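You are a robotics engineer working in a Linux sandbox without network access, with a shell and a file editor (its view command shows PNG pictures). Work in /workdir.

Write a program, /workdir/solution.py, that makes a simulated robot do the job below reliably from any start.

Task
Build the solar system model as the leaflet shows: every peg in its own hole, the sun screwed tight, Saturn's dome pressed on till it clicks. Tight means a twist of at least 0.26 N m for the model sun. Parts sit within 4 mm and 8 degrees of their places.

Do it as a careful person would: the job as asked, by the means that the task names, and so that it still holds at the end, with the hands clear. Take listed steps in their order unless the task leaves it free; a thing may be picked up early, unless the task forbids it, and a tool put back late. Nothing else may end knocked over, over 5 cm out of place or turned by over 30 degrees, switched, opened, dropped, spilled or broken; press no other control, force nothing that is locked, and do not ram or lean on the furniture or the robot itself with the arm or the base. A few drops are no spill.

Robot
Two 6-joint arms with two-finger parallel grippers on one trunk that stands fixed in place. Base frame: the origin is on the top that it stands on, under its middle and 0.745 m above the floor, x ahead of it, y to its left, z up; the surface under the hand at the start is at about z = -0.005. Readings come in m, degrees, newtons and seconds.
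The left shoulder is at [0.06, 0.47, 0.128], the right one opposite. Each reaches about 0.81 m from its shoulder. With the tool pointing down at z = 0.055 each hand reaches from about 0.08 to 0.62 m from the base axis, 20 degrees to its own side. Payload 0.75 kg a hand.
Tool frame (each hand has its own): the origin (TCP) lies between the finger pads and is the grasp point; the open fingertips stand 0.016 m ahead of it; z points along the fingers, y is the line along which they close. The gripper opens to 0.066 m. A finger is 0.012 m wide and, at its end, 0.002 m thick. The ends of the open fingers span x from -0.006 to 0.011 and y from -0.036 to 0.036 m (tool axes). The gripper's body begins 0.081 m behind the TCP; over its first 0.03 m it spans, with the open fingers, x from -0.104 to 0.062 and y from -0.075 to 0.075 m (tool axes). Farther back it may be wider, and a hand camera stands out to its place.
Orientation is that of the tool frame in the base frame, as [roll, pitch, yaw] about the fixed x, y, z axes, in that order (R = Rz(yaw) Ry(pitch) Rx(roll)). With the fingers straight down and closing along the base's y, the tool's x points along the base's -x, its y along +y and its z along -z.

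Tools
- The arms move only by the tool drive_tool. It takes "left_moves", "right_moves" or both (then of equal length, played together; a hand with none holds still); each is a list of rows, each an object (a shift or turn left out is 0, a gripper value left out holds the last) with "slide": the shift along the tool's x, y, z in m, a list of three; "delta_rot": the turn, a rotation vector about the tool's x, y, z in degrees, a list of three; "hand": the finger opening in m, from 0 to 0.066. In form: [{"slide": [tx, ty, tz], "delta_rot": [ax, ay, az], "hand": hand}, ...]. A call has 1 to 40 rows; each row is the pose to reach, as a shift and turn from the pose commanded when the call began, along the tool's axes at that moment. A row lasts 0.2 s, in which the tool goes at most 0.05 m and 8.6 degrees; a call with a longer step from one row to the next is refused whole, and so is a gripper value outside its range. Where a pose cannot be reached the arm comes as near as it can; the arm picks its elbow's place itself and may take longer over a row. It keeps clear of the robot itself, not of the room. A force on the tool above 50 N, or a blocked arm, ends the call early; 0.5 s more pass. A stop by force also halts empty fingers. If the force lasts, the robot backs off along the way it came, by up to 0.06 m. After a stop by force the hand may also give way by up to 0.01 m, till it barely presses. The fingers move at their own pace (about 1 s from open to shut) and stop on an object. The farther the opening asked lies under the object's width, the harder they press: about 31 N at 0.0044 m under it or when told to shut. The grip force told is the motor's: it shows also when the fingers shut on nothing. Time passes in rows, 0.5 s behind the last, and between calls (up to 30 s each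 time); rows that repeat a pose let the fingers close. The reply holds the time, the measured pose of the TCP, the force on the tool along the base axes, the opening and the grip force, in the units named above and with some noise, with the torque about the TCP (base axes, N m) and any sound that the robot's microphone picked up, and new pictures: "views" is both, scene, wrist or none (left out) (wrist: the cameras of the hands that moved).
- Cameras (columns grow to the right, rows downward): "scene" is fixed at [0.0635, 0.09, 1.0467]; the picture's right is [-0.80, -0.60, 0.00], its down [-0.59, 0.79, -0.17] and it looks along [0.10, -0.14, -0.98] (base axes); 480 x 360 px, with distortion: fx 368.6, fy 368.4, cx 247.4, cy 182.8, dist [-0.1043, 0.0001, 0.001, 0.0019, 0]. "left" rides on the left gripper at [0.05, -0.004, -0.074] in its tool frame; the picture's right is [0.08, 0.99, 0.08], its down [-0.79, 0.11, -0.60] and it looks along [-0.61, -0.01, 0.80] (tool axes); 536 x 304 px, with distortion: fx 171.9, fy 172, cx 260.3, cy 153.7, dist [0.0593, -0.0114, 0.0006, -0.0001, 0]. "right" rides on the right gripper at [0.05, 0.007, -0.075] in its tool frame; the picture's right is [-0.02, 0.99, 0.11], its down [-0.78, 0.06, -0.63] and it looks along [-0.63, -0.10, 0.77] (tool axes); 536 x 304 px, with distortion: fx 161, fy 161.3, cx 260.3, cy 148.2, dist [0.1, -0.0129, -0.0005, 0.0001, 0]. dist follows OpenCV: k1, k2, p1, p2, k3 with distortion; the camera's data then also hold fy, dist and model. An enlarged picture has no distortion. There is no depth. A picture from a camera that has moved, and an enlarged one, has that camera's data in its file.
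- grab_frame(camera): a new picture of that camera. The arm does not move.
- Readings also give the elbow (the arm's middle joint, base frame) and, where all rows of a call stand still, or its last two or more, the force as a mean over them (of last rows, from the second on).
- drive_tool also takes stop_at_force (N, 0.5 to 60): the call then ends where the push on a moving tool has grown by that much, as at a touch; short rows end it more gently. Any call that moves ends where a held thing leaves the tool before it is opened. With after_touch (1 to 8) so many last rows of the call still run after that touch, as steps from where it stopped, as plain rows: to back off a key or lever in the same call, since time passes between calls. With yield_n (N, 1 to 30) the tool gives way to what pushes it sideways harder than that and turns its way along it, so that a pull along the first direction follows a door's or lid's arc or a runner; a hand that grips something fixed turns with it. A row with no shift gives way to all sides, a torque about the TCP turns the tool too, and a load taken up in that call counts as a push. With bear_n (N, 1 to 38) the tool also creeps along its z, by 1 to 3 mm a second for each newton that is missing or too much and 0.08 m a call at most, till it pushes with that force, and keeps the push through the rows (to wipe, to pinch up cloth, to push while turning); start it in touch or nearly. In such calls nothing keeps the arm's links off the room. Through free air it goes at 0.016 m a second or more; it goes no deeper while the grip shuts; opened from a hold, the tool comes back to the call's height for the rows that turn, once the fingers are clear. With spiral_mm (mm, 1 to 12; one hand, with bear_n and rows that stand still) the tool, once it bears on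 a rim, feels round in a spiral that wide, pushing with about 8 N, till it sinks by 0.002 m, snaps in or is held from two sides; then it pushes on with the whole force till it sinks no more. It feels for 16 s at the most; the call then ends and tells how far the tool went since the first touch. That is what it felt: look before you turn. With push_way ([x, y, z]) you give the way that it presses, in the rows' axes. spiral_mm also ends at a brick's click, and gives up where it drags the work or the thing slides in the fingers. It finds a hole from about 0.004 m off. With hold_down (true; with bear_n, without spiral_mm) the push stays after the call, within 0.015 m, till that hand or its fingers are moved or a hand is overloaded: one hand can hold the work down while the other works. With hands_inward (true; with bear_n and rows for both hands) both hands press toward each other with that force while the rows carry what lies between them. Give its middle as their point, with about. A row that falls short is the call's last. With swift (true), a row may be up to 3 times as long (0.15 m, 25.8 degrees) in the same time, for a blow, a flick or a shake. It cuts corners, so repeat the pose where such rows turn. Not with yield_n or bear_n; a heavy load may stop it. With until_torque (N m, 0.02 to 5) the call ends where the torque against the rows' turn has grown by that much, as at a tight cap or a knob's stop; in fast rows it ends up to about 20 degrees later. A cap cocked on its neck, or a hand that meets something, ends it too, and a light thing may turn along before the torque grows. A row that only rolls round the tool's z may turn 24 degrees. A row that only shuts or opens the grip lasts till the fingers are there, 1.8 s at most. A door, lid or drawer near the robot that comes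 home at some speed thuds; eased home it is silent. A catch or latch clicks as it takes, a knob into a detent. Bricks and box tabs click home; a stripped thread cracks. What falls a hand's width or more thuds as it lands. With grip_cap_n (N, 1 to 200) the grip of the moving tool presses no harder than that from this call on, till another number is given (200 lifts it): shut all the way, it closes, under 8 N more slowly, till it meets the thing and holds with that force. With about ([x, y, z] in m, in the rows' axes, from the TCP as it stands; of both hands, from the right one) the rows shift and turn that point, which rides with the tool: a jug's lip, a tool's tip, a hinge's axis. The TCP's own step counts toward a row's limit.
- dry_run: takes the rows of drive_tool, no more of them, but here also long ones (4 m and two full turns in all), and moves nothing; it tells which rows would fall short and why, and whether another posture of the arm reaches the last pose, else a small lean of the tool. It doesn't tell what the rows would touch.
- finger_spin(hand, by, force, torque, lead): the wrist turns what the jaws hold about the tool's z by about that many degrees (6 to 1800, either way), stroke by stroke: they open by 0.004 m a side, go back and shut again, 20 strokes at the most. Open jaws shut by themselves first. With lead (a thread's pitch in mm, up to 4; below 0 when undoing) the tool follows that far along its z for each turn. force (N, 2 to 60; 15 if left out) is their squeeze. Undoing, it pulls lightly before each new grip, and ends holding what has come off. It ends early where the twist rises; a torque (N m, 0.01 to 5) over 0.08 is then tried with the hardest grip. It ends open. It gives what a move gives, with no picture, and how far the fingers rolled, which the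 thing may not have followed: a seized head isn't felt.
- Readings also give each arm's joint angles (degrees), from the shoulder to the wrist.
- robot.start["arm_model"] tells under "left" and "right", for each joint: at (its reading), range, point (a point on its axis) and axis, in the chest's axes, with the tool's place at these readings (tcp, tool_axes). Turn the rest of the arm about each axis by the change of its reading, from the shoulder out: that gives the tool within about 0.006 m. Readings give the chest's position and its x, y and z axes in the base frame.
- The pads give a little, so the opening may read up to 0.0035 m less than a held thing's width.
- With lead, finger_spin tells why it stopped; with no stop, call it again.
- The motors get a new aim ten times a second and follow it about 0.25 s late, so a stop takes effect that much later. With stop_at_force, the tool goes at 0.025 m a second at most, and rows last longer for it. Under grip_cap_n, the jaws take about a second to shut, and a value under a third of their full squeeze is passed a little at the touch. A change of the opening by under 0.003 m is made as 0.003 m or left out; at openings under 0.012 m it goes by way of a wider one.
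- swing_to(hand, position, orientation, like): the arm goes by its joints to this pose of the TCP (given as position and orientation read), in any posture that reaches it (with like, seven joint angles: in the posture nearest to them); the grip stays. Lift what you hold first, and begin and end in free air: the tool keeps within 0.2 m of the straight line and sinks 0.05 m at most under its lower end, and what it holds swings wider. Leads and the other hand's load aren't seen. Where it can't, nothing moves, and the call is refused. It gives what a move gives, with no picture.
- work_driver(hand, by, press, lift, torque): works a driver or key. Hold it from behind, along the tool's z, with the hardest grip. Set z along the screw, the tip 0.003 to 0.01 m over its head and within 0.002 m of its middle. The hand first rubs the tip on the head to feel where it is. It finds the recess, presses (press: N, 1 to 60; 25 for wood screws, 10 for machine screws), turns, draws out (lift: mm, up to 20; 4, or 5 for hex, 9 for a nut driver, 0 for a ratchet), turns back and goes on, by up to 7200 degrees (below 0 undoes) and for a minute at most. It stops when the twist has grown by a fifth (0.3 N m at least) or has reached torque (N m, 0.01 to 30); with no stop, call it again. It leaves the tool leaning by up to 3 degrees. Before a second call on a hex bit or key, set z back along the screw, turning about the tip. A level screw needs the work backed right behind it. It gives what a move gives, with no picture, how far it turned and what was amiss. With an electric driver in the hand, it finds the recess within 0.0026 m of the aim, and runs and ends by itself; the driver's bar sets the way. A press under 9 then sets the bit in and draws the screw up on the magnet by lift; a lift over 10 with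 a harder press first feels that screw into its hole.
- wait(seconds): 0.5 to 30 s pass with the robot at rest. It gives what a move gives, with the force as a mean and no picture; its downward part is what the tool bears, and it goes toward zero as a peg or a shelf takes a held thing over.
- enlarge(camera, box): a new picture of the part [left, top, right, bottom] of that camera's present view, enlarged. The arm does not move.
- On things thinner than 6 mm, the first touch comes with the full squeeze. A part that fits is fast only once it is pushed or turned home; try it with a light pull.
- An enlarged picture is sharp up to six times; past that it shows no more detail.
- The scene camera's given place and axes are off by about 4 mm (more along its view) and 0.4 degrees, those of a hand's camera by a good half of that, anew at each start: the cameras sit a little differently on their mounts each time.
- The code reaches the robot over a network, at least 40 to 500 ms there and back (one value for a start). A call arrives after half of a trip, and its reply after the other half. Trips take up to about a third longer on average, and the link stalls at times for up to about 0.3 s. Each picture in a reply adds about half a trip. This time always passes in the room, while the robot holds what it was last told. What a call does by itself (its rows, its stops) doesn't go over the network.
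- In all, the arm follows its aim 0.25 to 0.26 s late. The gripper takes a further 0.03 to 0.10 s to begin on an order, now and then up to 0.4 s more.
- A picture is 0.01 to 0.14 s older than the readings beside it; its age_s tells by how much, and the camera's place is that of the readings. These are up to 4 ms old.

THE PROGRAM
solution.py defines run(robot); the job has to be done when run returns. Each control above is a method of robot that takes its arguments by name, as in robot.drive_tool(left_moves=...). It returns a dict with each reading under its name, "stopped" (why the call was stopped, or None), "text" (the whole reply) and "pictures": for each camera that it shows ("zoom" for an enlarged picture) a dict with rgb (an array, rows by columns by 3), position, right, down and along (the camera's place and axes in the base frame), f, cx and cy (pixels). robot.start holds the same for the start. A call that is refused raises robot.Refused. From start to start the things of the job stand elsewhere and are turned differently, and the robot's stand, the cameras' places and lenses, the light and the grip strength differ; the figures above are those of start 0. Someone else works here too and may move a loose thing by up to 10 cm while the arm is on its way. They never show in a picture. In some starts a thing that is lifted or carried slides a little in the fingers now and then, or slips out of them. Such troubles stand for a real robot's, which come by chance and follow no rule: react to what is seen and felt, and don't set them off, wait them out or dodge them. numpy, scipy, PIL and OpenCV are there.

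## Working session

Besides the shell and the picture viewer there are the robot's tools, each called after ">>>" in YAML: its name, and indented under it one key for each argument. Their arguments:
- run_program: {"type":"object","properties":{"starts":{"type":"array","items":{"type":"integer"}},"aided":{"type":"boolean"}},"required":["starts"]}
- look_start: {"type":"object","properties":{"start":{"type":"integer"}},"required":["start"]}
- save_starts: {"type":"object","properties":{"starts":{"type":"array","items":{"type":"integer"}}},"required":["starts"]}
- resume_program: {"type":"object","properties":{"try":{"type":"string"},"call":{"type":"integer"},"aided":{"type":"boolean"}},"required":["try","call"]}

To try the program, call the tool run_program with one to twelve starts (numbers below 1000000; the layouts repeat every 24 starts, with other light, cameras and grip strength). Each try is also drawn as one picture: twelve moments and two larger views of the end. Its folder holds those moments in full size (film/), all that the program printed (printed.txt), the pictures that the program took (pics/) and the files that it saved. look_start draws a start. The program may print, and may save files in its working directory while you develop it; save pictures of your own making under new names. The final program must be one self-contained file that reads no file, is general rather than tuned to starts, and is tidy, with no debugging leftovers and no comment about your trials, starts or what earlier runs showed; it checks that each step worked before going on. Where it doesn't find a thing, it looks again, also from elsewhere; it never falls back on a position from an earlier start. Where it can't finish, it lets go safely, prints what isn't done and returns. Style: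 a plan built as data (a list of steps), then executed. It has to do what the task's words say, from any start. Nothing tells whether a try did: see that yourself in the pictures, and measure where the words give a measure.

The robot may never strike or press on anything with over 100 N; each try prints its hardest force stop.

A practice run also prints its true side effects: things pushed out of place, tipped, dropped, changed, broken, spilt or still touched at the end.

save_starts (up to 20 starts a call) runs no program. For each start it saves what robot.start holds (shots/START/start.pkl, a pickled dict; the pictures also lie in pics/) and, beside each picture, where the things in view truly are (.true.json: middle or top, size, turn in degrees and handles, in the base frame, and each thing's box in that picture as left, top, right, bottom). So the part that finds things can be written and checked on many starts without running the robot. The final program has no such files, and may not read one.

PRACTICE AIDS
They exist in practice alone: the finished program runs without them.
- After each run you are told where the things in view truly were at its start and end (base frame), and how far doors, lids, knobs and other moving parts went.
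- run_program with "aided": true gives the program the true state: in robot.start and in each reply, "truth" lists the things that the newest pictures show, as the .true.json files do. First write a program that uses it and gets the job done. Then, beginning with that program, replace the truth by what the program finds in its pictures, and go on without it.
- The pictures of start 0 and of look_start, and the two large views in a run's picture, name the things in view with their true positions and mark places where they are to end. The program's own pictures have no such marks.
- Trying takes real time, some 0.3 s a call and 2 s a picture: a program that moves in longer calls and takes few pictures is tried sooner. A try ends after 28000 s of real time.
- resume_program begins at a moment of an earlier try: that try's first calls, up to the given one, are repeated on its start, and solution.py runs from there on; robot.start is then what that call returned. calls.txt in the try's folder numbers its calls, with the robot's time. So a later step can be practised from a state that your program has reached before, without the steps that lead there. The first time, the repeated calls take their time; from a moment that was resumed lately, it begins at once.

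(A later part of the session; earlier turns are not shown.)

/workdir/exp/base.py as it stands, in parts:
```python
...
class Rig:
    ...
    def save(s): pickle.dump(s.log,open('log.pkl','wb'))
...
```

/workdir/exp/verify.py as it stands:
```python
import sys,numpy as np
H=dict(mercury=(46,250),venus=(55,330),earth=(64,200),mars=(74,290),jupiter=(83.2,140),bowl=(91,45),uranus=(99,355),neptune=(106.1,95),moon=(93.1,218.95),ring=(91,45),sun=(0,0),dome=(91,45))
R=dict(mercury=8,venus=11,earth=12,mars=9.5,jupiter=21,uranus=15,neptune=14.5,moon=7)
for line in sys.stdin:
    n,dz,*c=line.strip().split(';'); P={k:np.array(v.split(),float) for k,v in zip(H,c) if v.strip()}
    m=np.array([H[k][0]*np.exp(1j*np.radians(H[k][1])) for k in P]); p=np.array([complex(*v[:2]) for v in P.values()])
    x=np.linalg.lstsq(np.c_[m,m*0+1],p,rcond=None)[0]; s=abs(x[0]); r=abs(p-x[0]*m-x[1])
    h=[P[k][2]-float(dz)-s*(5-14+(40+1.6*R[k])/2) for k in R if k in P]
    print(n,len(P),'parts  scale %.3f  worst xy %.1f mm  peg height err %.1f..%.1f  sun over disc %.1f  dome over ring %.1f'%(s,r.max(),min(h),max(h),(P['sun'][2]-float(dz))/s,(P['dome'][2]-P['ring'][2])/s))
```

>>> run_program:
  starts: [177,178,179,180,181,182,183,184,185,186,187,195]

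```text
start 177: the program ran to its end; ended at 1049 s after 798 calls; force stops 0; side effects: none; picture: runs/048_start177/film.png
truly, at the start (base frame, m): model mercury middle [0.205, -0.249, 0.023], turned 103.0 degrees; model venus middle [0.286, 0.186, 0.025], turned -97.0 degrees; model earth middle [0.167, -0.284, 0.02], turned -55.0 degrees; model mars middle [0.388, 0.153, 0.024], turned 107.0 degrees; model jupiter middle [0.255, 0.124, 0.033], turned -126.0 degrees; saturn bowl middle [0.297, -0.187, 0.027], turned -66.0 degrees; model uranus middle [0.165, 0.117, 0.028], turned -112.0 degrees; model neptune middle [0.357, 0.178, 0.028], turned -113.0 degrees; model moon middle [0.155, 0.28, 0.001], turned -5.0 degrees; saturn ring middle [0.311, -0.284, 0.011], turned 77.0 degrees; model sun middle [0.432, -0.198, 0.018], turned 1.0 degrees; saturn dome middle [0.391, -0.276, 0.021], turned -85.0 degrees; orbit disc middle [0.291, -0.026, 0.013], turned -85.0 degrees; cream work board middle [0.291, -0.026, 0.005], turned -85.0 degrees; solar system leaflet middle [0.561, -0.018, 0.125], turned -82.0 degrees; pink t-shirt middle [0.366, -0.496, 0.024], its own corners (two of the hem, then the upper outer ends) [[0.378, -0.575, -0.006], [0.363, -0.504, -0.007], [0.459, -0.438, -0.007], [0.295, -0.558, -0.007]], the middle of its top edge [0.38, -0.411, -0.003], 20% lying open
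truly, at the end (base frame, m): model mercury middle [0.248, -0.017, 0.028], turned -74.0 degrees; model venus middle [0.269, -0.076, 0.03], turned -7.0 degrees; model earth middle [0.265, 0.027, 0.031], turned 144.0 degrees; model mars middle [0.227, -0.059, 0.029], turned 89.0 degrees; model jupiter middle [0.336, 0.037, 0.038], turned -104.0 degrees; saturn bowl middle [0.358, -0.084, 0.032], turned -69.0 degrees; model uranus middle [0.291, -0.123, 0.033], turned -106.0 degrees; model neptune middle [0.39, -0.011, 0.033], turned 135.0 degrees; saturn ring middle [0.358, -0.084, 0.052], turned 34.0 degrees; model sun middle [0.291, -0.029, 0.046], turned -6.0 degrees; saturn dome middle [0.358, -0.084, 0.065], turned 165.0 degrees; pink t-shirt middle [0.366, -0.496, 0.024], its own corners (two of the hem, then the upper outer ends) [[0.378, -0.575, -0.006], [0.363, -0.504, -0.007], [0.459, -0.438, -0.007], [0.295, -0.558, -0.007]], the middle of its top edge [0.38, -0.411, -0.003], 20% lying open
The model is built.

start 178: the program ran to its end; ended at 1344 s after 802 calls; force stops 0; side effects: none; picture: runs/048_start178/film.png
truly, at the start (base frame, m): model venus middle [0.259, 0.216, 0.031], turned -20.0 degrees; model earth middle [0.218, -0.265, 0.031], turned 5.0 degrees; model mars middle [0.211, -0.3, 0.03], turned 126.0 degrees; model jupiter middle [0.36, 0.274, 0.033], turned 152.0 degrees; saturn bowl middle [0.305, -0.212, 0.032], turned 35.0 degrees; model uranus middle [0.149, 0.044, 0.028], turned -107.0 degrees; model neptune middle [0.342, 0.11, 0.033], turned 163.0 degrees; saturn ring middle [0.315, -0.322, 0.017], turned -93.0 degrees; model sun middle [0.407, -0.224, 0.025], turned -10.0 degrees; saturn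 dome middle [0.393, -0.321, 0.027], turned -90.0 degrees; orbit disc middle [0.317, -0.069, 0.019], turned -90.0 degrees; cream work board middle [0.317, -0.069, 0.01], turned -90.0 degrees; pink t-shirt middle [0.35, -0.543, 0.03], its own corners (two of the hem, then the upper outer ends) [[0.355, -0.622, 0.0], [0.346, -0.55, -0.001], [0.448, -0.494, -0.001], [0.273, -0.598, -0.001]], the middle of its top edge [0.372, -0.46, 0.003], 20% lying open; solar system leaflet middle [0.568, -0.105, 0.131], turned -91.0 degrees
truly, at the end (base frame, m): model mercury middle [0.277, -0.053, 0.033], turned -57.0 degrees; model venus middle [0.292, -0.113, 0.035], turned 5.0 degrees; model earth middle [0.298, -0.012, 0.036], turned -178.0 degrees; model mars middle [0.253, -0.092, 0.034], turned 52.0 degrees; model jupiter middle [0.368, -0.009, 0.043], turned -168.0 degrees; saturn bowl middle [0.378, -0.129, 0.037], turned 18.0 degrees; model uranus middle [0.309, -0.16, 0.038], turned -98.0 degrees; model neptune middle [0.417, -0.06, 0.038], turned -156.0 degrees; saturn ring middle [0.378, -0.129, 0.057], turned 105.0 degrees; model sun middle [0.318, -0.068, 0.051], turned -4.0 degrees; saturn dome middle [0.378, -0.129, 0.069], turned 152.0 degrees; pink t-shirt middle [0.35, -0.543, 0.03], its own corners (two of the hem, then the upper outer ends) [[0.355, -0.622, 0.0], [0.346, -0.55, -0.001], [0.448, -0.494, -0.001], [0.273, -0.598, -0.001]], the middle of its top edge [0.372, -0.46, 0.003], 20% lying open; orbit disc middle [0.318, -0.068, 0.019], turned -90.0 degrees
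The model is built.

start 179: the program ran to its end; ended at 1288 s after 780 calls; force stops 0; side effects: none; picture: runs/048_start179/film.png
truly, at the start (base frame, m): model mercury middle [0.227, -0.198, 0.031], turned 63.0 degrees; model venus middle [0.346, 0.325, 0.033], turned -60.0 degrees; model earth middle [0.153, 0.023, 0.028], turned -14.0 degrees; model mars middle [0.45, 0.346, 0.026], turned -82.0 degrees; model jupiter middle [0.454, 0.219, 0.041], turned -141.0 degrees; saturn bowl middle [0.332, -0.179, 0.035], turned 57.0 degrees; model uranus middle [0.317, 0.203, 0.036], turned 170.0 degrees; model neptune middle [0.396, 0.311, 0.036], turned 64.0 degrees; model moon middle [0.153, -0.05, 0.024], turned -128.0 degrees; saturn ring middle [0.318, -0.237, 0.019], turned 88.0 degrees; model sun middle [0.403, -0.137, 0.035], turned -59.0 degrees; saturn dome middle [0.4, -0.242, 0.029], turned -93.0 degrees; orbit disc middle [0.337, 0.023, 0.021], turned -93.0 degrees; cream work board middle [0.337, 0.023, 0.012], turned -93.0 degrees; solar system leaflet middle [0.601, 0.01, 0.132], turned -93.0 degrees; pink t-shirt middle [0.342, -0.452, 0.031], its own corners (two of the hem, then the upper outer ends) [[0.343, -0.532, 0.001], [0.338, -0.459, 0.001], [0.443, -0.408, 0.0], [0.263, -0.503, 0.0]], the middle of its top edge [0.369, -0.37, 0.004], 20% lying open
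truly, at the end (base frame, m): model mercury middle [0.294, 0.044, 0.035], turned -69.0 degrees; model venus middle [0.306, -0.019, 0.038], turned 29.0 degrees; model earth middle [0.317, 0.085, 0.039], turned 2.0 degrees; model mars middle [0.266, 0.005, 0.037], turned -120.0 degrees; model jupiter middle [0.39, 0.084, 0.046], turned 143.0 degrees; saturn bowl middle [0.394, -0.04, 0.04], turned 25.0 degrees; model uranus middle [0.321, -0.069, 0.041], turned -104.0 degrees; model neptune middle [0.438, 0.029, 0.04], turned -71.0 degrees; model moon middle [0.283, 0.099, 0.035], turned -115.0 degrees; saturn ring middle [0.394, -0.04, 0.06], turned 43.0 degrees; model sun middle [0.335, 0.026, 0.054], turned 105.0 degrees; saturn dome middle [0.394, -0.04, 0.073], turned -107.0 degrees; pink t-shirt middle [0.342, -0.452, 0.031], its own corners (two of the hem, then the upper outer ends) [[0.343, -0.532, 0.001], [0.338, -0.459, 0.001], [0.443, -0.408, 0.0], [0.263, -0.503, 0.0]], the middle of its top edge [0.369, -0.37, 0.004], 20% lying open
The model is built.

start 180: the program ran to its end; ended at 1012 s after 776 calls; force stops 0; side effects: none; picture: runs/048_start180/film.png
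truly, at the start (base frame, m): model mercury middle [0.186, -0.103, 0.021], turned 162.0 degrees; model venus middle [0.377, 0.411, 0.004], turned -4.0 degrees; model earth middle [0.184, 0.026, 0.024], turned 52.0 degrees; model mars middle [0.425, 0.232, 0.028], turned -131.0 degrees; model jupiter middle [0.428, 0.357, 0.037], turned 46.0 degrees; saturn bowl middle [0.351, -0.085, 0.031], turned -58.0 degrees; model uranus middle [0.179, 0.192, 0.027], turned -156.0 degrees; model neptune middle [0.35, 0.366, 0.032], turned -153.0 degrees; model moon middle [0.201, 0.328, 0.026], turned -67.0 degrees; saturn ring middle [0.34, -0.195, 0.015], turned 88.0 degrees; model sun middle [0.42, -0.078, 0.023], turned 148.0 degrees; saturn dome middle [0.422, -0.192, 0.025], turned -88.0 degrees; orbit disc middle [0.335, 0.064, 0.017], turned -88.0 degrees; cream work board middle [0.335, 0.064, 0.008], turned -88.0 degrees; solar system leaflet middle [0.606, 0.071, 0.128], turned -86.0 degrees; pink t-shirt middle [0.384, -0.409, 0.028], its own corners (two of the hem, then the upper outer ends) [[0.392, -0.488, -0.003], [0.38, -0.417, -0.003], [0.481, -0.356, -0.003], [0.31, -0.467, -0.003]], the middle of its top edge [0.403, -0.325, 0.001], 20% lying open
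truly, at the end (base frame, m): model mercury middle [0.293, 0.077, 0.032], turned -129.0 degrees; model venus middle [0.31, 0.017, 0.034], turned -105.0 degrees; model earth middle [0.312, 0.121, 0.035], turned 63.0 degrees; model mars middle [0.269, 0.037, 0.033], turned -93.0 degrees; model jupiter middle [0.384, 0.127, 0.042], turned 11.0 degrees; saturn bowl middle [0.399, 0.004, 0.036], turned -68.0 degrees; model uranus middle [0.33, -0.031, 0.037], turned -31.0 degrees; model neptune middle [0.436, 0.076, 0.037], turned -125.0 degrees; model moon middle [0.276, 0.131, 0.031], turned 55.0 degrees; saturn ring middle [0.399, 0.004, 0.057], turned 24.0 degrees; model sun middle [0.335, 0.064, 0.05], turned 94.0 degrees; saturn dome middle [0.399, 0.004, 0.069], turned -101.0 degrees; pink t-shirt middle [0.384, -0.409, 0.028], its own corners (two of the hem, then the upper outer ends) [[0.392, -0.488, -0.003], [0.38, -0.417, -0.003], [0.481, -0.356, -0.003], [0.31, -0.467, -0.003]], the middle of its top edge [0.403, -0.325, 0.001], 20% lying open; cream work board middle [0.335, 0.064, 0.008], turned -88.0 degrees; orbit disc middle [0.335, 0.064, 0.017], turned -88.0 degrees
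The model is built.

start 181: the program ran to its end; ended at 1314 s after 784 calls; force stops 0; side effects: none; picture: runs/048_start181/film.png
truly, at the start (base frame, m): model mercury middle [0.119, -0.354, 0.02], turned 151.0 degrees; model venus middle [0.464, 0.137, 0.023], turned -107.0 degrees; model earth middle [0.137, -0.174, 0.023], turned 103.0 degrees; model mars middle [0.366, 0.26, 0.022], turned 167.0 degrees; model jupiter middle [0.356, 0.133, 0.036], turned 107.0 degrees; saturn bowl middle [0.276, -0.249, 0.03], turned -102.0 degrees; model uranus middle [0.166, 0.137, 0.026], turned 76.0 degrees; model neptune middle [0.444, 0.214, 0.031], turned -35.0 degrees; saturn ring middle [0.268, -0.325, 0.014], turned 81.0 degrees; model sun middle [0.342, -0.198, 0.022], turned 98.0 degrees; saturn dome middle [0.35, -0.333, 0.024], turned -96.0 degrees; orbit disc middle [0.3, -0.068, 0.016], turned -96.0 degrees; cream work board middle [0.3, -0.068, 0.008], turned -96.0 degrees; solar system leaflet middle [0.563, -0.095, 0.128], turned -96.0 degrees; pink t-shirt middle [0.281, -0.543, 0.027], its own corners (two of the hem, then the upper outer ends) [[0.278, -0.622, -0.004], [0.276, -0.55, -0.004], [0.384, -0.504, -0.004], [0.199, -0.59, -0.004]], the middle of its top edge [0.312, -0.462, 0.0], 20% lying open
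truly, at the end (base frame, m): model mercury middle [0.26, -0.049, 0.031], turned -106.0 degrees; model venus middle [0.267, -0.111, 0.033], turned -116.0 degrees; model earth middle [0.285, -0.009, 0.034], turned -108.0 degrees; model mars middle [0.23, -0.085, 0.032], turned -121.0 degrees; model jupiter middle [0.357, -0.015, 0.041], turned 132.0 degrees; saturn bowl middle [0.352, -0.138, 0.035], turned -131.0 degrees; model uranus middle [0.279, -0.162, 0.036], turned 100.0 degrees; model neptune middle [0.401, -0.073, 0.036], turned -31.0 degrees; saturn ring middle [0.353, -0.138, 0.056], turned -91.0 degrees; model sun middle [0.299, -0.069, 0.049], turned 17.0 degrees; saturn dome middle [0.352, -0.138, 0.068], turned 155.0 degrees; pink t-shirt middle [0.281, -0.543, 0.027], its own corners (two of the hem, then the upper outer ends) [[0.278, -0.622, -0.004], [0.276, -0.55, -0.004], [0.384, -0.504, -0.004], [0.199, -0.59, -0.004]], the middle of its top edge [0.312, -0.462, 0.0], 20% lying open; orbit disc middle [0.299, -0.069, 0.016], turned -97.0 degrees
The model is built.

start 182: the program ran to its end; ended at 1163 s after 789 calls; force stops 0; side effects: none; picture: runs/048_start182/film.png
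truly, at the start (base frame, m): model mercury middle [0.207, -0.096, 0.03], turned 138.0 degrees; model venus middle [0.192, -0.225, 0.032], turned -135.0 degrees; model earth middle [0.327, 0.307, 0.033], turned 47.0 degrees; model mars middle [0.404, 0.387, 0.025], turned -163.0 degrees; model jupiter middle [0.472, 0.298, 0.04], turned 166.0 degrees; saturn bowl middle [0.358, -0.103, 0.034], turned 169.0 degrees; model uranus middle [0.359, 0.205, 0.036], turned -91.0 degrees; model neptune middle [0.255, 0.273, 0.035], turned -2.0 degrees; model moon middle [0.144, 0.354, 0.023], turned -121.0 degrees; saturn ring middle [0.318, -0.215, 0.018], turned -75.0 degrees; model sun middle [0.45, -0.128, 0.026], turned -72.0 degrees; saturn dome middle [0.4, -0.22, 0.028], turned -93.0 degrees; orbit disc middle [0.339, 0.047, 0.02], turned -93.0 degrees; cream work board middle [0.339, 0.047, 0.011], turned -93.0 degrees; solar system leaflet middle [0.608, -0.012, 0.131], turned -94.0 degrees; pink t-shirt middle [0.34, -0.429, 0.03], its own corners (two of the hem, then the upper outer ends) [[0.34, -0.508, 0.0], [0.336, -0.435, 0.0], [0.441, -0.385, 0.0], [0.26, -0.479, 0.0]], the middle of its top edge [0.368, -0.346, 0.003], 20% lying open
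truly, at the end (base frame, m): model mercury middle [0.298, 0.066, 0.035], turned -178.0 degrees; model venus middle [0.309, 0.003, 0.037], turned 125.0 degrees; model earth middle [0.322, 0.108, 0.038], turned 119.0 degrees; model mars middle [0.269, 0.028, 0.036], turned 115.0 degrees; model jupiter middle [0.395, 0.106, 0.045], turned 83.0 degrees; saturn bowl middle [0.397, -0.019, 0.039], turned 173.0 degrees; model uranus middle [0.324, -0.048, 0.04], turned -7.0 degrees; model neptune middle [0.442, 0.05, 0.04], turned -127.0 degrees; model moon middle [0.287, 0.122, 0.034], turned -129.0 degrees; saturn ring middle [0.397, -0.019, 0.06], turned -137.0 degrees; model sun middle [0.339, 0.048, 0.054], turned -159.0 degrees; saturn dome middle [0.397, -0.019, 0.073], turned -139.0 degrees; pink t-shirt middle [0.34, -0.429, 0.03], its own corners (two of the hem, then the upper outer ends) [[0.34, -0.508, 0.0], [0.336, -0.435, 0.0], [0.441, -0.385, 0.0], [0.26, -0.479, 0.0]], the middle of its top edge [0.368, -0.346, 0.003], 20% lying open
The model is built.

start 183: the program ran to its end; ended at 1238 s after 810 calls; force stops 0; side effects: none; picture: runs/048_start183/film.png
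truly, at the start (base frame, m): model mercury middle [0.172, -0.174, 0.02], turned -169.0 degrees; model venus middle [0.288, 0.327, 0.022], turned -113.0 degrees; model earth middle [0.195, -0.308, 0.023], turned -16.0 degrees; model mars middle [0.318, 0.261, 0.027], turned -48.0 degrees; model jupiter middle [0.302, 0.17, 0.035], turned 59.0 degrees; saturn bowl middle [0.303, -0.169, 0.029], turned 99.0 degrees; model uranus middle [0.118, 0.104, 0.025], turned -144.0 degrees; model neptune middle [0.362, 0.346, 0.025], turned -85.0 degrees; model moon middle [0.218, 0.267, 0.025], turned -38.0 degrees; saturn ring middle [0.332, -0.257, 0.014], turned 113.0 degrees; model sun middle [0.393, -0.202, 0.022], turned -55.0 degrees; saturn dome middle [0.412, -0.248, 0.024], turned -83.0 degrees; orbit disc middle [0.307, -0.003, 0.016], turned -83.0 degrees; cream work board middle [0.307, -0.003, 0.007], turned -83.0 degrees; solar system leaflet middle [0.572, 0.016, 0.127], turned -82.0 degrees; pink t-shirt middle [0.393, -0.471, 0.027], its own corners (two of the hem, then the upper outer ends) [[0.406, -0.549, -0.004], [0.389, -0.478, -0.004], [0.485, -0.41, -0.004], [0.323, -0.534, -0.004]], the middle of its top edge [0.405, -0.385, 0.0], 20% lying open
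truly, at the end (base frame, m): model mercury middle [0.266, 0.007, 0.03], turned -12.0 degrees; model venus middle [0.287, -0.051, 0.033], turned -2.0 degrees; model earth middle [0.281, 0.051, 0.033], turned 138.0 degrees; model mars middle [0.245, -0.035, 0.031], turned 54.0 degrees; model jupiter middle [0.352, 0.062, 0.04], turned 83.0 degrees; saturn bowl middle [0.375, -0.057, 0.034], turned 86.0 degrees; model uranus middle [0.31, -0.097, 0.036], turned -142.0 degrees; model neptune middle [0.406, 0.016, 0.035], turned -59.0 degrees; model moon middle [0.245, 0.058, 0.029], turned 80.0 degrees; saturn ring middle [0.375, -0.057, 0.055], turned 58.0 degrees; model sun middle [0.308, -0.004, 0.048], turned 77.0 degrees; saturn dome middle [0.375, -0.057, 0.067], turned -73.0 degrees; pink t-shirt middle [0.393, -0.471, 0.027], its own corners (two of the hem, then the upper outer ends) [[0.406, -0.549, -0.004], [0.389, -0.478, -0.004], [0.485, -0.41, -0.004], [0.323, -0.534, -0.004]], the middle of its top edge [0.405, -0.385, 0.0], 20% lying open
The model is built.

start 184: the program ran to its end; ended at 1306 s after 809 calls; force stops 0; side effects: none; picture: runs/048_start184/film.png
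truly, at the start (base frame, m): model mercury middle [0.23, -0.269, 0.025], turned -75.0 degrees; model venus middle [0.471, 0.098, 0.021], turned -96.0 degrees; model earth middle [0.13, -0.074, 0.022], turned 161.0 degrees; model mars middle [0.382, 0.311, 0.02], turned -162.0 degrees; model jupiter middle [0.324, 0.105, 0.035], turned 102.0 degrees; saturn bowl middle [0.335, -0.208, 0.029], turned -23.0 degrees; model uranus middle [0.184, 0.102, 0.024], turned -86.0 degrees; model neptune middle [0.451, 0.284, 0.024], turned -179.0 degrees; model moon middle [0.197, 0.31, 0.018], turned 54.0 degrees; saturn ring middle [0.327, -0.319, 0.013], turned -109.0 degrees; model sun middle [0.439, -0.276, 0.021], turned -77.0 degrees; saturn dome middle [0.409, -0.319, 0.023], turned -90.0 degrees; orbit disc middle [0.331, -0.06, 0.015], turned -90.0 degrees; cream work board middle [0.331, -0.06, 0.006], turned -90.0 degrees; solar system leaflet middle [0.596, -0.06, 0.126], turned -90.0 degrees; pink t-shirt middle [0.363, -0.535, 0.026], its own corners (two of the hem, then the upper outer ends) [[0.368, -0.614, -0.005], [0.359, -0.542, -0.005], [0.461, -0.486, -0.005], [0.286, -0.59, -0.005]], the middle of its top edge [0.385, -0.451, -0.001], 20% lying open
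truly, at the end (base frame, m): model mercury middle [0.288, -0.047, 0.03], turned 116.0 degrees; model venus middle [0.303, -0.109, 0.032], turned -115.0 degrees; model earth middle [0.309, -0.005, 0.033], turned -163.0 degrees; model mars middle [0.263, -0.087, 0.031], turned -110.0 degrees; model jupiter middle [0.381, -0.002, 0.04], turned 134.0 degrees; saturn bowl middle [0.392, -0.124, 0.034], turned -38.0 degrees; model uranus middle [0.322, -0.157, 0.035], turned -78.0 degrees; model neptune middle [0.431, -0.054, 0.035], turned -169.0 degrees; model moon middle [0.274, 0.007, 0.029], turned 170.0 degrees; saturn ring middle [0.392, -0.125, 0.054], turned -157.0 degrees; model sun middle [0.33, -0.063, 0.048], turned -161.0 degrees; saturn dome middle [0.392, -0.124, 0.067], turned -85.0 degrees; pink t-shirt middle [0.363, -0.535, 0.026], its own corners (two of the hem, then the upper outer ends) [[0.368, -0.614, -0.005], [0.359, -0.542, -0.005], [0.461, -0.486, -0.005], [0.286, -0.59, -0.005]], the middle of its top edge [0.385, -0.451, -0.001], 20% lying open; orbit disc middle [0.33, -0.063, 0.015], turned -90.0 degrees
The model is built.

start 185: the program ran to its end; ended at 1022 s after 789 calls; force stops 0; side effects: none; picture: runs/048_start185/film.png
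truly, at the start (base frame, m): model mercury middle [0.143, -0.001, 0.019], turned -111.0 degrees; model venus middle [0.426, 0.328, 0.027], turned 54.0 degrees; model earth middle [0.24, -0.093, 0.028], turned -37.0 degrees; model mars middle [0.419, 0.436, 0.02], turned -34.0 degrees; model jupiter middle [0.26, 0.421, 0.029], turned -22.0 degrees; saturn bowl middle [0.365, -0.121, 0.029], turned 112.0 degrees; model uranus middle [0.099, 0.075, 0.025], turned 27.0 degrees; model neptune middle [0.336, 0.33, 0.03], turned 124.0 degrees; model moon middle [0.107, 0.345, 0.019], turned -99.0 degrees; saturn ring middle [0.345, -0.178, 0.013], turned 106.0 degrees; model sun middle [0.415, -0.067, 0.029], turned -111.0 degrees; saturn dome middle [0.426, -0.169, 0.023], turned -84.0 degrees; orbit disc middle [0.321, 0.081, 0.015], turned -84.0 degrees; cream work board middle [0.321, 0.081, 0.006], turned -84.0 degrees; solar system leaflet middle [0.584, 0.11, 0.127], turned -84.0 degrees; pink t-shirt middle [0.403, -0.387, 0.026], its own corners (two of the hem, then the upper outer ends) [[0.417, -0.466, -0.005], [0.4, -0.395, -0.005], [0.496, -0.328, -0.005], [0.333, -0.45, -0.005]], the middle of its top edge [0.416, -0.302, -0.001], 20% lying open
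truly, at the end (base frame, m): model mercury middle [0.279, 0.093, 0.03], turned -41.0 degrees; model venus middle [0.3, 0.034, 0.032], turned 163.0 degrees; model earth middle [0.295, 0.137, 0.033], turned 23.0 degrees; model mars middle [0.258, 0.051, 0.031], turned 43.0 degrees; model jupiter middle [0.367, 0.148, 0.04], turned 2.0 degrees; saturn bowl middle [0.389, 0.026, 0.034], turned 84.0 degrees; model uranus middle [0.323, -0.013, 0.035], turned -15.0 degrees; model neptune middle [0.422, 0.1, 0.035], turned 134.0 degrees; model moon middle [0.259, 0.146, 0.029], turned 64.0 degrees; saturn ring middle [0.389, 0.027, 0.055], turned 63.0 degrees; model sun middle [0.322, 0.082, 0.048], turned -68.0 degrees; saturn dome middle [0.389, 0.026, 0.067], turned -101.0 degrees; pink t-shirt middle [0.403, -0.387, 0.026], its own corners (two of the hem, then the upper outer ends) [[0.417, -0.466, -0.005], [0.4, -0.395, -0.005], [0.496, -0.328, -0.005], [0.333, -0.45, -0.005]], the middle of its top edge [0.416, -0.302, -0.001], 20% lying open; cream work board middle [0.321, 0.081, 0.006], turned -84.0 degrees; orbit disc middle [0.322, 0.082, 0.015], turned -85.0 degrees
The model is built.

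start 186: the program ran to its end; ended at 1073 s after 815 calls; force stops 0; side effects: none; picture: runs/048_start186/film.png
truly, at the start (base frame, m): model mercury middle [0.304, -0.309, 0.017], turned -99.0 degrees; model venus middle [0.351, 0.224, 0.025], turned 101.0 degrees; model earth middle [0.218, -0.152, 0.026], turned -152.0 degrees; model mars middle [0.434, 0.236, 0.024], turned 42.0 degrees; model jupiter middle [0.457, 0.328, 0.033], turned -178.0 degrees; saturn bowl middle [0.352, -0.127, 0.027], turned -73.0 degrees; model uranus middle [0.276, 0.273, 0.029], turned 104.0 degrees; model neptune middle [0.305, 0.346, 0.028], turned 164.0 degrees; model moon middle [0.173, 0.351, 0.017], turned -141.0 degrees; saturn ring middle [0.337, -0.211, 0.011], turned 78.0 degrees; model sun middle [0.428, -0.058, 0.019], turned 70.0 degrees; saturn dome middle [0.419, -0.208, 0.021], turned -88.0 degrees; orbit disc middle [0.333, 0.049, 0.013], turned -88.0 degrees; cream work board middle [0.333, 0.049, 0.004], turned -88.0 degrees; solar system leaflet middle [0.598, 0.028, 0.125], turned -86.0 degrees; pink t-shirt middle [0.38, -0.424, 0.024], its own corners (two of the hem, then the upper outer ends) [[0.387, -0.503, -0.007], [0.376, -0.432, -0.007], [0.477, -0.372, -0.007], [0.305, -0.482, -0.007]], the middle of its top edge [0.399, -0.34, -0.003], 20% lying open
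truly, at the end (base frame, m): model mercury middle [0.291, 0.064, 0.028], turned 106.0 degrees; model venus middle [0.308, 0.003, 0.03], turned -159.0 degrees; model earth middle [0.311, 0.107, 0.031], turned -106.0 degrees; model mars middle [0.267, 0.024, 0.029], turned 82.0 degrees; model jupiter middle [0.383, 0.113, 0.038], turned 120.0 degrees; saturn bowl middle [0.397, -0.01, 0.032], turned -103.0 degrees; model uranus middle [0.328, -0.045, 0.033], turned -156.0 degrees; model neptune middle [0.435, 0.062, 0.033], turned -153.0 degrees; model moon middle [0.275, 0.118, 0.027], turned 112.0 degrees; saturn ring middle [0.397, -0.01, 0.053], turned 15.0 degrees; model sun middle [0.333, 0.05, 0.046], turned 4.0 degrees; saturn dome middle [0.397, -0.01, 0.065], turned -138.0 degrees; pink t-shirt middle [0.38, -0.424, 0.024], its own corners (two of the hem, then the upper outer ends) [[0.387, -0.503, -0.007], [0.376, -0.432, -0.007], [0.477, -0.372, -0.007], [0.305, -0.482, -0.007]], the middle of its top edge [0.399, -0.34, -0.003], 20% lying open
The model is built.

start 187: the program ran to its end; ended at 1077 s after 802 calls; force stops 0; side effects: none; picture: runs/048_start187/film.png
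truly, at the start (base frame, m): model mercury middle [0.11, -0.16, 0.017], turned -153.0 degrees; model venus middle [0.371, 0.227, 0.025], turned -121.0 degrees; model earth middle [0.158, -0.173, 0.026], turned 46.0 degrees; model mars middle [0.296, 0.287, 0.018], turned -167.0 degrees; model jupiter middle [0.322, 0.125, 0.033], turned -100.0 degrees; saturn bowl middle [0.339, -0.224, 0.027], turned -23.0 degrees; model uranus middle [0.192, 0.141, 0.028], turned 36.0 degrees; model neptune middle [0.474, 0.229, 0.022], turned 55.0 degrees; model moon middle [0.147, 0.303, 0.017], turned -100.0 degrees; saturn ring middle [0.273, -0.317, 0.011], turned 102.0 degrees; model sun middle [0.413, -0.242, 0.018], turned 32.0 degrees; saturn dome middle [0.354, -0.322, 0.021], turned -94.0 degrees; orbit disc middle [0.294, -0.058, 0.013], turned -94.0 degrees; cream work board middle [0.294, -0.058, 0.004], turned -94.0 degrees; solar system leaflet middle [0.564, -0.092, 0.125], turned -95.0 degrees; pink t-shirt middle [0.294, -0.534, 0.024], its own corners (two of the hem, then the upper outer ends) [[0.294, -0.613, -0.007], [0.29, -0.541, -0.007], [0.395, -0.491, -0.007], [0.214, -0.584, -0.007]], the middle of its top edge [0.322, -0.452, -0.003], 20% lying open
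truly, at the end (base frame, m): model mercury middle [0.252, -0.04, 0.028], turned -21.0 degrees; model venus middle [0.263, -0.102, 0.03], turned -91.0 degrees; model earth middle [0.276, 0.001, 0.031], turned -160.0 degrees; model mars middle [0.224, -0.077, 0.029], turned -76.0 degrees; model jupiter middle [0.349, -0.001, 0.038], turned 171.0 degrees; saturn bowl middle [0.35, -0.124, 0.032], turned -49.0 degrees; model uranus middle [0.277, -0.152, 0.033], turned 61.0 degrees; model neptune middle [0.395, -0.057, 0.033], turned 67.0 degrees; model moon middle [0.242, 0.016, 0.027], turned 32.0 degrees; saturn ring middle [0.351, -0.124, 0.053], turned -54.0 degrees; model sun middle [0.293, -0.058, 0.046], turned -161.0 degrees; saturn dome middle [0.351, -0.123, 0.065], turned -119.0 degrees; pink t-shirt middle [0.294, -0.534, 0.024], its own corners (two of the hem, then the upper outer ends) [[0.294, -0.613, -0.007], [0.29, -0.541, -0.007], [0.395, -0.491, -0.007], [0.214, -0.584, -0.007]], the middle of its top edge [0.322, -0.452, -0.003], 20% lying open; orbit disc middle [0.293, -0.058, 0.013], turned -94.0 degrees
The model is built.

start 195: the program ran to its end; ended at 1183 s after 799 calls; force stops 0; side effects: none; picture: runs/048_start195/film.png
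truly, at the start (base frame, m): model mercury middle [0.132, -0.216, 0.024], turned 24.0 degrees; model venus middle [0.335, 0.247, 0.026], turned 163.0 degrees; model earth middle [0.207, -0.244, 0.033], turned -151.0 degrees; model mars middle [0.435, 0.049, 0.031], turned 152.0 degrees; model jupiter middle [0.322, 0.067, 0.04], turned 2.0 degrees; saturn bowl middle [0.298, -0.28, 0.034], turned -57.0 degrees; model uranus middle [0.165, 0.129, 0.029], turned -46.0 degrees; model neptune middle [0.44, 0.132, 0.035], turned -73.0 degrees; model moon middle [0.221, 0.184, 0.029], turned -62.0 degrees; saturn ring middle [0.291, -0.358, 0.018], turned -106.0 degrees; model sun middle [0.37, -0.298, 0.034], turned -138.0 degrees; saturn dome middle [0.375, -0.365, 0.028], turned -11.0 degrees; pink t-shirt middle [0.31, -0.57, 0.03], its own corners (two of the hem, then the upper outer ends) [[0.308, -0.649, -0.001], [0.305, -0.577, -0.001], [0.412, -0.529, -0.001], [0.229, -0.619, -0.001]], the middle of its top edge [0.339, -0.488, 0.003], 20% lying open; solar system leaflet middle [0.572, -0.126, 0.131], turned -94.0 degrees
truly, at the end (base frame, m): model mercury middle [0.276, -0.076, 0.035], turned 15.0 degrees; model venus middle [0.285, -0.14, 0.037], turned -69.0 degrees; model earth middle [0.301, -0.035, 0.038], turned 19.0 degrees; model mars middle [0.246, -0.114, 0.036], turned 143.0 degrees; model jupiter middle [0.374, -0.038, 0.045], turned -56.0 degrees; saturn bowl middle [0.374, -0.164, 0.039], turned -94.0 degrees; model uranus middle [0.299, -0.191, 0.04], turned -27.0 degrees; model neptune middle [0.421, -0.096, 0.04], turned -153.0 degrees; saturn ring middle [0.374, -0.164, 0.06], turned 105.0 degrees; model sun middle [0.317, -0.095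, 0.054], turned -31.0 degrees; saturn dome middle [0.374, -0.164, 0.073], turned -17.0 degrees; pink t-shirt middle [0.31, -0.57, 0.03], its own corners (two of the hem, then the upper outer ends) [[0.308, -0.649, -0.001], [0.305, -0.577, -0.001], [0.412, -0.529, -0.001], [0.229, -0.619, -0.001]], the middle of its top edge [0.339, -0.488, 0.003], 20% lying open; orbit disc middle [0.317, -0.095, 0.02], turned -95.0 degrees; cream work board middle [0.317, -0.094, 0.011], turned -95.0 degrees; jacket middle [-0.062, 0.721, 0.32], turned 0.0 degrees
The model is built.
```

```bash
cd /workdir && python3 exp/verify.py <<'EOF'
177;13;248 -17 28;269 -76 30;265 27 31;227 -59 29;336 37 38;358 -84 32;291 -123 33;390 -11 33;;358 -84 52;291 -29 46;358 -84 65
178;19;277 -53 33;292 -113 35;298 -12 36;253 -92 34;368 -9 43;378 -129 37;309 -160 38;417 -60 38;;378 -129 57;318 -68 51;378 -129 69
179;21;294 44 35;306 -19 38;317 85 39;266 5 37;390 84 46;394 -40 40;321 -69 41;438 29 40;283 99 35;394 -40 60;335 26 54;394 -40 73
180;17;293 77 32;310 17 34;312 121 35;269 37 33;384 127 42;399 4 36;330 -31 37;436 76 37;276 131 31;399 4 57;335 64 50;399 4 69
181;16;260 -49 31;267 -111 33;285 -9 34;230 -85 32;357 -15 41;352 -138 35;279 -162 36;401 -73 36;;353 -138 56;299 -69 49;352 -138 68
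182;20;298 66 35;309 3 37;322 108 38;269 28 36;395 106 45;397 -19 39;324 -48 40;442 50 40;287 122 34;397 -19 60;339 48 54;397 -19 73
183;16;266 7 30;287 -51 33;281 51 33;245 -35 31;352 62 40;375 -57 34;310 -97 36;406 16 35;245 58 29;375 -57 55;308 -4 48;375 -57 67
184;15;288 -47 30;303 -109 32;309 -5 33;263 -87 31;381 -2 40;392 -124 34;322 -157 35;431 -54 35;274 7 29;392 -125 54;330 -63 48;392 -124 67
185;15;279 93 30;300 34 32;295 137 33;258 51 31;367 148 40;389 26 34;323 -13 35;422 100 35;259 146 29;389 27 55;322 82 48;389 26 67
186;13;291 64 28;308 3 30;311 107 31;267 24 29;383 113 38;397 -10 32;328 -45 33;435 62 33;275 118 27;397 -10 53;333 50 46;397 -10 65
187;13;252 -40 28;263 -102 30;276 1 31;224 -77 29;349 -1 38;350 -124 32;277 -152 33;395 -57 33;242 16 27;351 -124 53;293 -58 46;351 -123 65
195;20;276 -76 35;285 -140 37;301 -35 38;246 -114 36;374 -38 45;374 -164 39;299 -191 40;421 -96 40;;374 -164 60;317 -95 54;374 -164 73
EOF
for s in 177 178 181 195; do ls runs/048_start$s/pics | grep png | tail -4; ls runs/048_start$s/film | tail -3; done; cat runs/048_start*/printed.txt; grep -c -i click runs/048_start*/calls.txt; tail -3 runs/048_start177/calls.txt | cut -c1-300
```

```text
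177 11 parts  scale 0.955  worst xy 0.8 mm  peg height err -2.0..-1.6  sun over disc 34.6  dome over ring 13.6
178 11 parts  scale 0.936  worst xy 0.7 mm  peg height err -2.5..-2.0  sun over disc 34.2  dome over ring 12.8
179 12 parts  scale 0.969  worst xy 0.6 mm  peg height err -2.9..-1.9  sun over disc 34.1  dome over ring 13.4
180 12 parts  scale 0.961  worst xy 0.4 mm  peg height err -2.1..-1.7  sun over disc 34.3  dome over ring 12.5
181 11 parts  scale 0.959  worst xy 0.6 mm  peg height err -2.0..-1.6  sun over disc 34.4  dome over ring 12.5
182 12 parts  scale 0.975  worst xy 0.6 mm  peg height err -2.4..-2.0  sun over disc 34.9  dome over ring 13.3
183 12 parts  scale 0.945  worst xy 0.6 mm  peg height err -2.7..-1.7  sun over disc 33.9  dome over ring 12.7
184 12 parts  scale 0.960  worst xy 0.8 mm  peg height err -2.1..-1.7  sun over disc 34.4  dome over ring 13.5
185 12 parts  scale 0.959  worst xy 0.7 mm  peg height err -2.1..-1.7  sun over disc 34.4  dome over ring 12.5
186 12 parts  scale 0.963  worst xy 0.5 mm  peg height err -2.1..-1.8  sun over disc 34.3  dome over ring 12.5
187 12 parts  scale 0.963  worst xy 1.5 mm  peg height err -2.1..-1.8  sun over disc 34.3  dome over ring 12.5
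195 11 parts  scale 0.982  worst xy 0.6 mm  peg height err -2.6..-2.1  sun over disc 34.6  dome over ring 13.2
844_zoom.png
845_zoom.png
846_zoom.png
847_zoom.png
09_729s.png
10_949s.png
11_1049s.png
852_zoom.png
853_zoom.png
854_zoom.png
855_zoom.png
09_985s.png
10_1152s.png
11_1344s.png
833_zoom.png
834_zoom.png
835_zoom.png
836_zoom.png
09_1010s.png
10_1183s.png
11_1314s.png
850_zoom.png
851_zoom.png
852_zoom.png
853_zoom.png
09_906s.png
10_1062s.png
11_1183s.png
The model is built.
The model is built.
The model is built.
The model is built.
The model is built.
The model is built.
The model is built.
The model is built.
The model is built.
The model is built.
The model is built.
The model is built.
runs/048_start177/calls.txt:0
runs/048_start178/calls.txt:0
runs/048_start179/calls.txt:0
runs/048_start180/calls.txt:0
runs/048_start181/calls.txt:0
runs/048_start182/calls.txt:0
runs/048_start183/calls.txt:0
runs/048_start184/calls.txt:0
runs/048_start185/calls.txt:0
runs/048_start186/calls.txt:0
runs/048_start187/calls.txt:0
runs/048_start195/calls.txt:0
796 1043.4 s enlarge
797 1043.4 s enlarge
798 1049.4 s drive_tool
```

View /workdir/runs/048_start177/film.png

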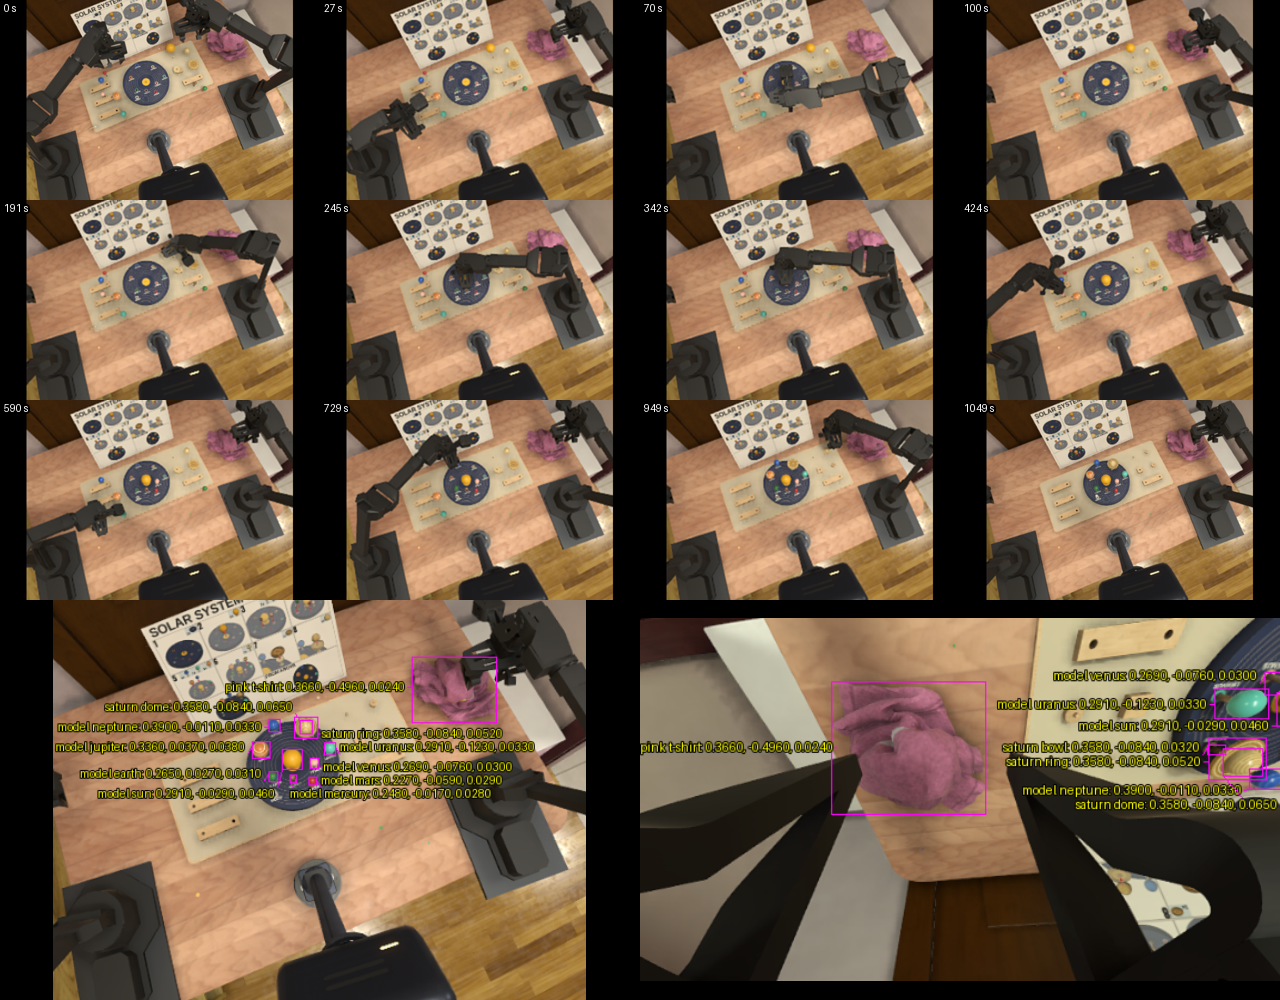

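```bash
cd /workdir && cmp solution.py dev/final047.py && echo same && python3 - <<'EOF'
import glob
from PIL import Image, ImageDraw
W,H=420,300
sheet=Image.new('RGB',(4*W,4*H))
for r,s in enumerate((177,178,181,195)):
    fs=sorted(glob.glob(f'runs/048_start{s}/pics/*_zoom.png'))[-4:]
    for c,f in enumerate(fs):
        im=Image.open(f).convert('RGB'); im.thumbnail((W,H))
        ImageDraw.Draw(im).text((4,4),f'{s} {f[-12:-9]}',fill='yellow')
        sheet.paste(im,(c*W,r*H))
sheet.save('/tmp/moon048.png')
EOF
grep -n -A32 "def click" solution.py; grep -n -A45 "def screw" solution.py
```

```text
same
1699:    def click(self, name):
1700-        """Press on the dome with the shut fingertips until it is heard to snap home."""
1701-        if self.snapped:
1702-            return
1703-        R = self.hover(self.parts[name])
1704-        arm, dome = self.arm, self.see(self.parts[name])
1705-        top = dome.centre + dome.top * UP
1706-        arm.grip(0)
1707-        arm.approach(top, R, TIPS, -UP, GAPS + [-.001, -.004])
1708-        anchor = top
1709-        for newtons in range(8, 41, 4):
1710-            arm.press(newtons, TIPS, flat(anchor - arm.place_of(TIPS)))
1711-            drift = arm.place_of(TIPS) - top
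1712-            anchor = anchor - .7 * drift
1713-            if 'snap' in arm.heard or norm(drift) > .009:
1714-                break
1715-        arm.press(0, TIPS)
1716-        arm.slide(top + .03 * UP, R, TIPS, touch=True)
1717-        arm.grip(OPEN)
1718-        if 'snap' not in arm.heard:
1719-            raise Trouble('the dome did not click')
1720-
1721-    def straighten(self, name):
1722-        """If the press has left Saturn leaning in its hole, centre its dome between the fingers."""
1723-        lean = TCP
1724-        for _ in range(3):
1725-            R = self.hover(self.parts[name], lean)
1726-            self.see_disc(self.parts[name].centre)
1727-            arm, dome = self.arm, self.parts[name]
1728-            if lean.any():
1729-                dome = dome.at(flat(self.disc.world(HOLES['bowl'])) + dome.centre * UP)
1730-                arm.approach(dome.centre, R, TIPS, -UP, np.subtract(GAPS, GAPS[-1]))
1731-                arm.grip(2 * dome.radius)
1656:    def screw(self, name):
1657-        """Turn the sun down its thread in strokes, bearing on it so that the disc stays put."""
1658-        self.use(min(self.arms, key=lambda arm: norm(arm.shoulder - self.disc.origin)))
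1659-        arm, point = self.arm, .007 * UP
1660-        for _ in range(8):
1661-            sun = self.parts[name]
1662-            x, y, _ = sun.centre - arm.shoulder
1663-            R = tool_axes(np.arctan2(y, x)) @ turn(2, -155 * DEG)
1664-            self.travel(sun.centre + .04 * UP - R @ point, R, OPEN)
1665-            self.see_disc(self.disc.origin)
1666-            upright = sun.at(self.parts[name].centre, UP, self.disc.origin[2] + .001)
1667-            sun = self.see(upright, slack=.001)
1668-            to_go = (sun.foot - self.disc.origin)[2] / (self.disc.scale * THREAD_PITCH) * 2 * np.pi
1669-            arm.approach(sun.centre, R, point, -UP, np.subtract(GAPS, GAPS[-1]))
1670-            arm.grip(0)
1671-            arm.press(9, point)
1672-            free = min(arm.aim[5] + to_go - 80 * DEG, JOINT_LIMITS[5, 1])
1673-            if free > arm.aim[5]:
1674-                arm.roll(free, 14 * DEG, until_torque=.2)
1675-            twist = self.tighten(point) if arm.aim[5] < JOINT_LIMITS[5, 1] - 10 * DEG else 0
1676-            arm.roll(arm.angles[5])
1677-            arm.press(0, point)
1678-            self.let_go(sun)
1679-            self.see_disc(self.disc.origin)
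1680-            sun = self.see(self.parts[name], slack=.001)
1681-            if twist >= TIGHT and (sun.foot - self.disc.origin)[2] < .0015:
1682-                return
1683-        raise Trouble('the sun does not get tight')
1684-
1685-    def tighten(self, point):
1686-        """Turn on in small steps.  Gives the twist reached, or 0 if the stroke ends first."""
1687-        arm, strain, most = self.arm, 0, 0
1688-        arm.press(11, point)
1689-        while arm.aim[5] < JOINT_LIMITS[5, 1]:
1690-            twist = arm.reading('wrist_torque')[2]
1691-            strain, most = strain + max(0, twist - .3), max(most, twist)
1692-            if twist >= THREAD_END or strain > 2:
1693-                return most
1694-            if twist > .3:
1695-                arm.press(11 + 4 * strain, point)
1696-            arm.roll(arm.aim[5] + (1 if twist > .17 else 2.5) * DEG)
1697-        return 0
1698-
1699-    def click(self, name):
1700-        """Press on the dome with the shut fingertips until it is heard to snap home."""
1701-        if self.snapped:
```

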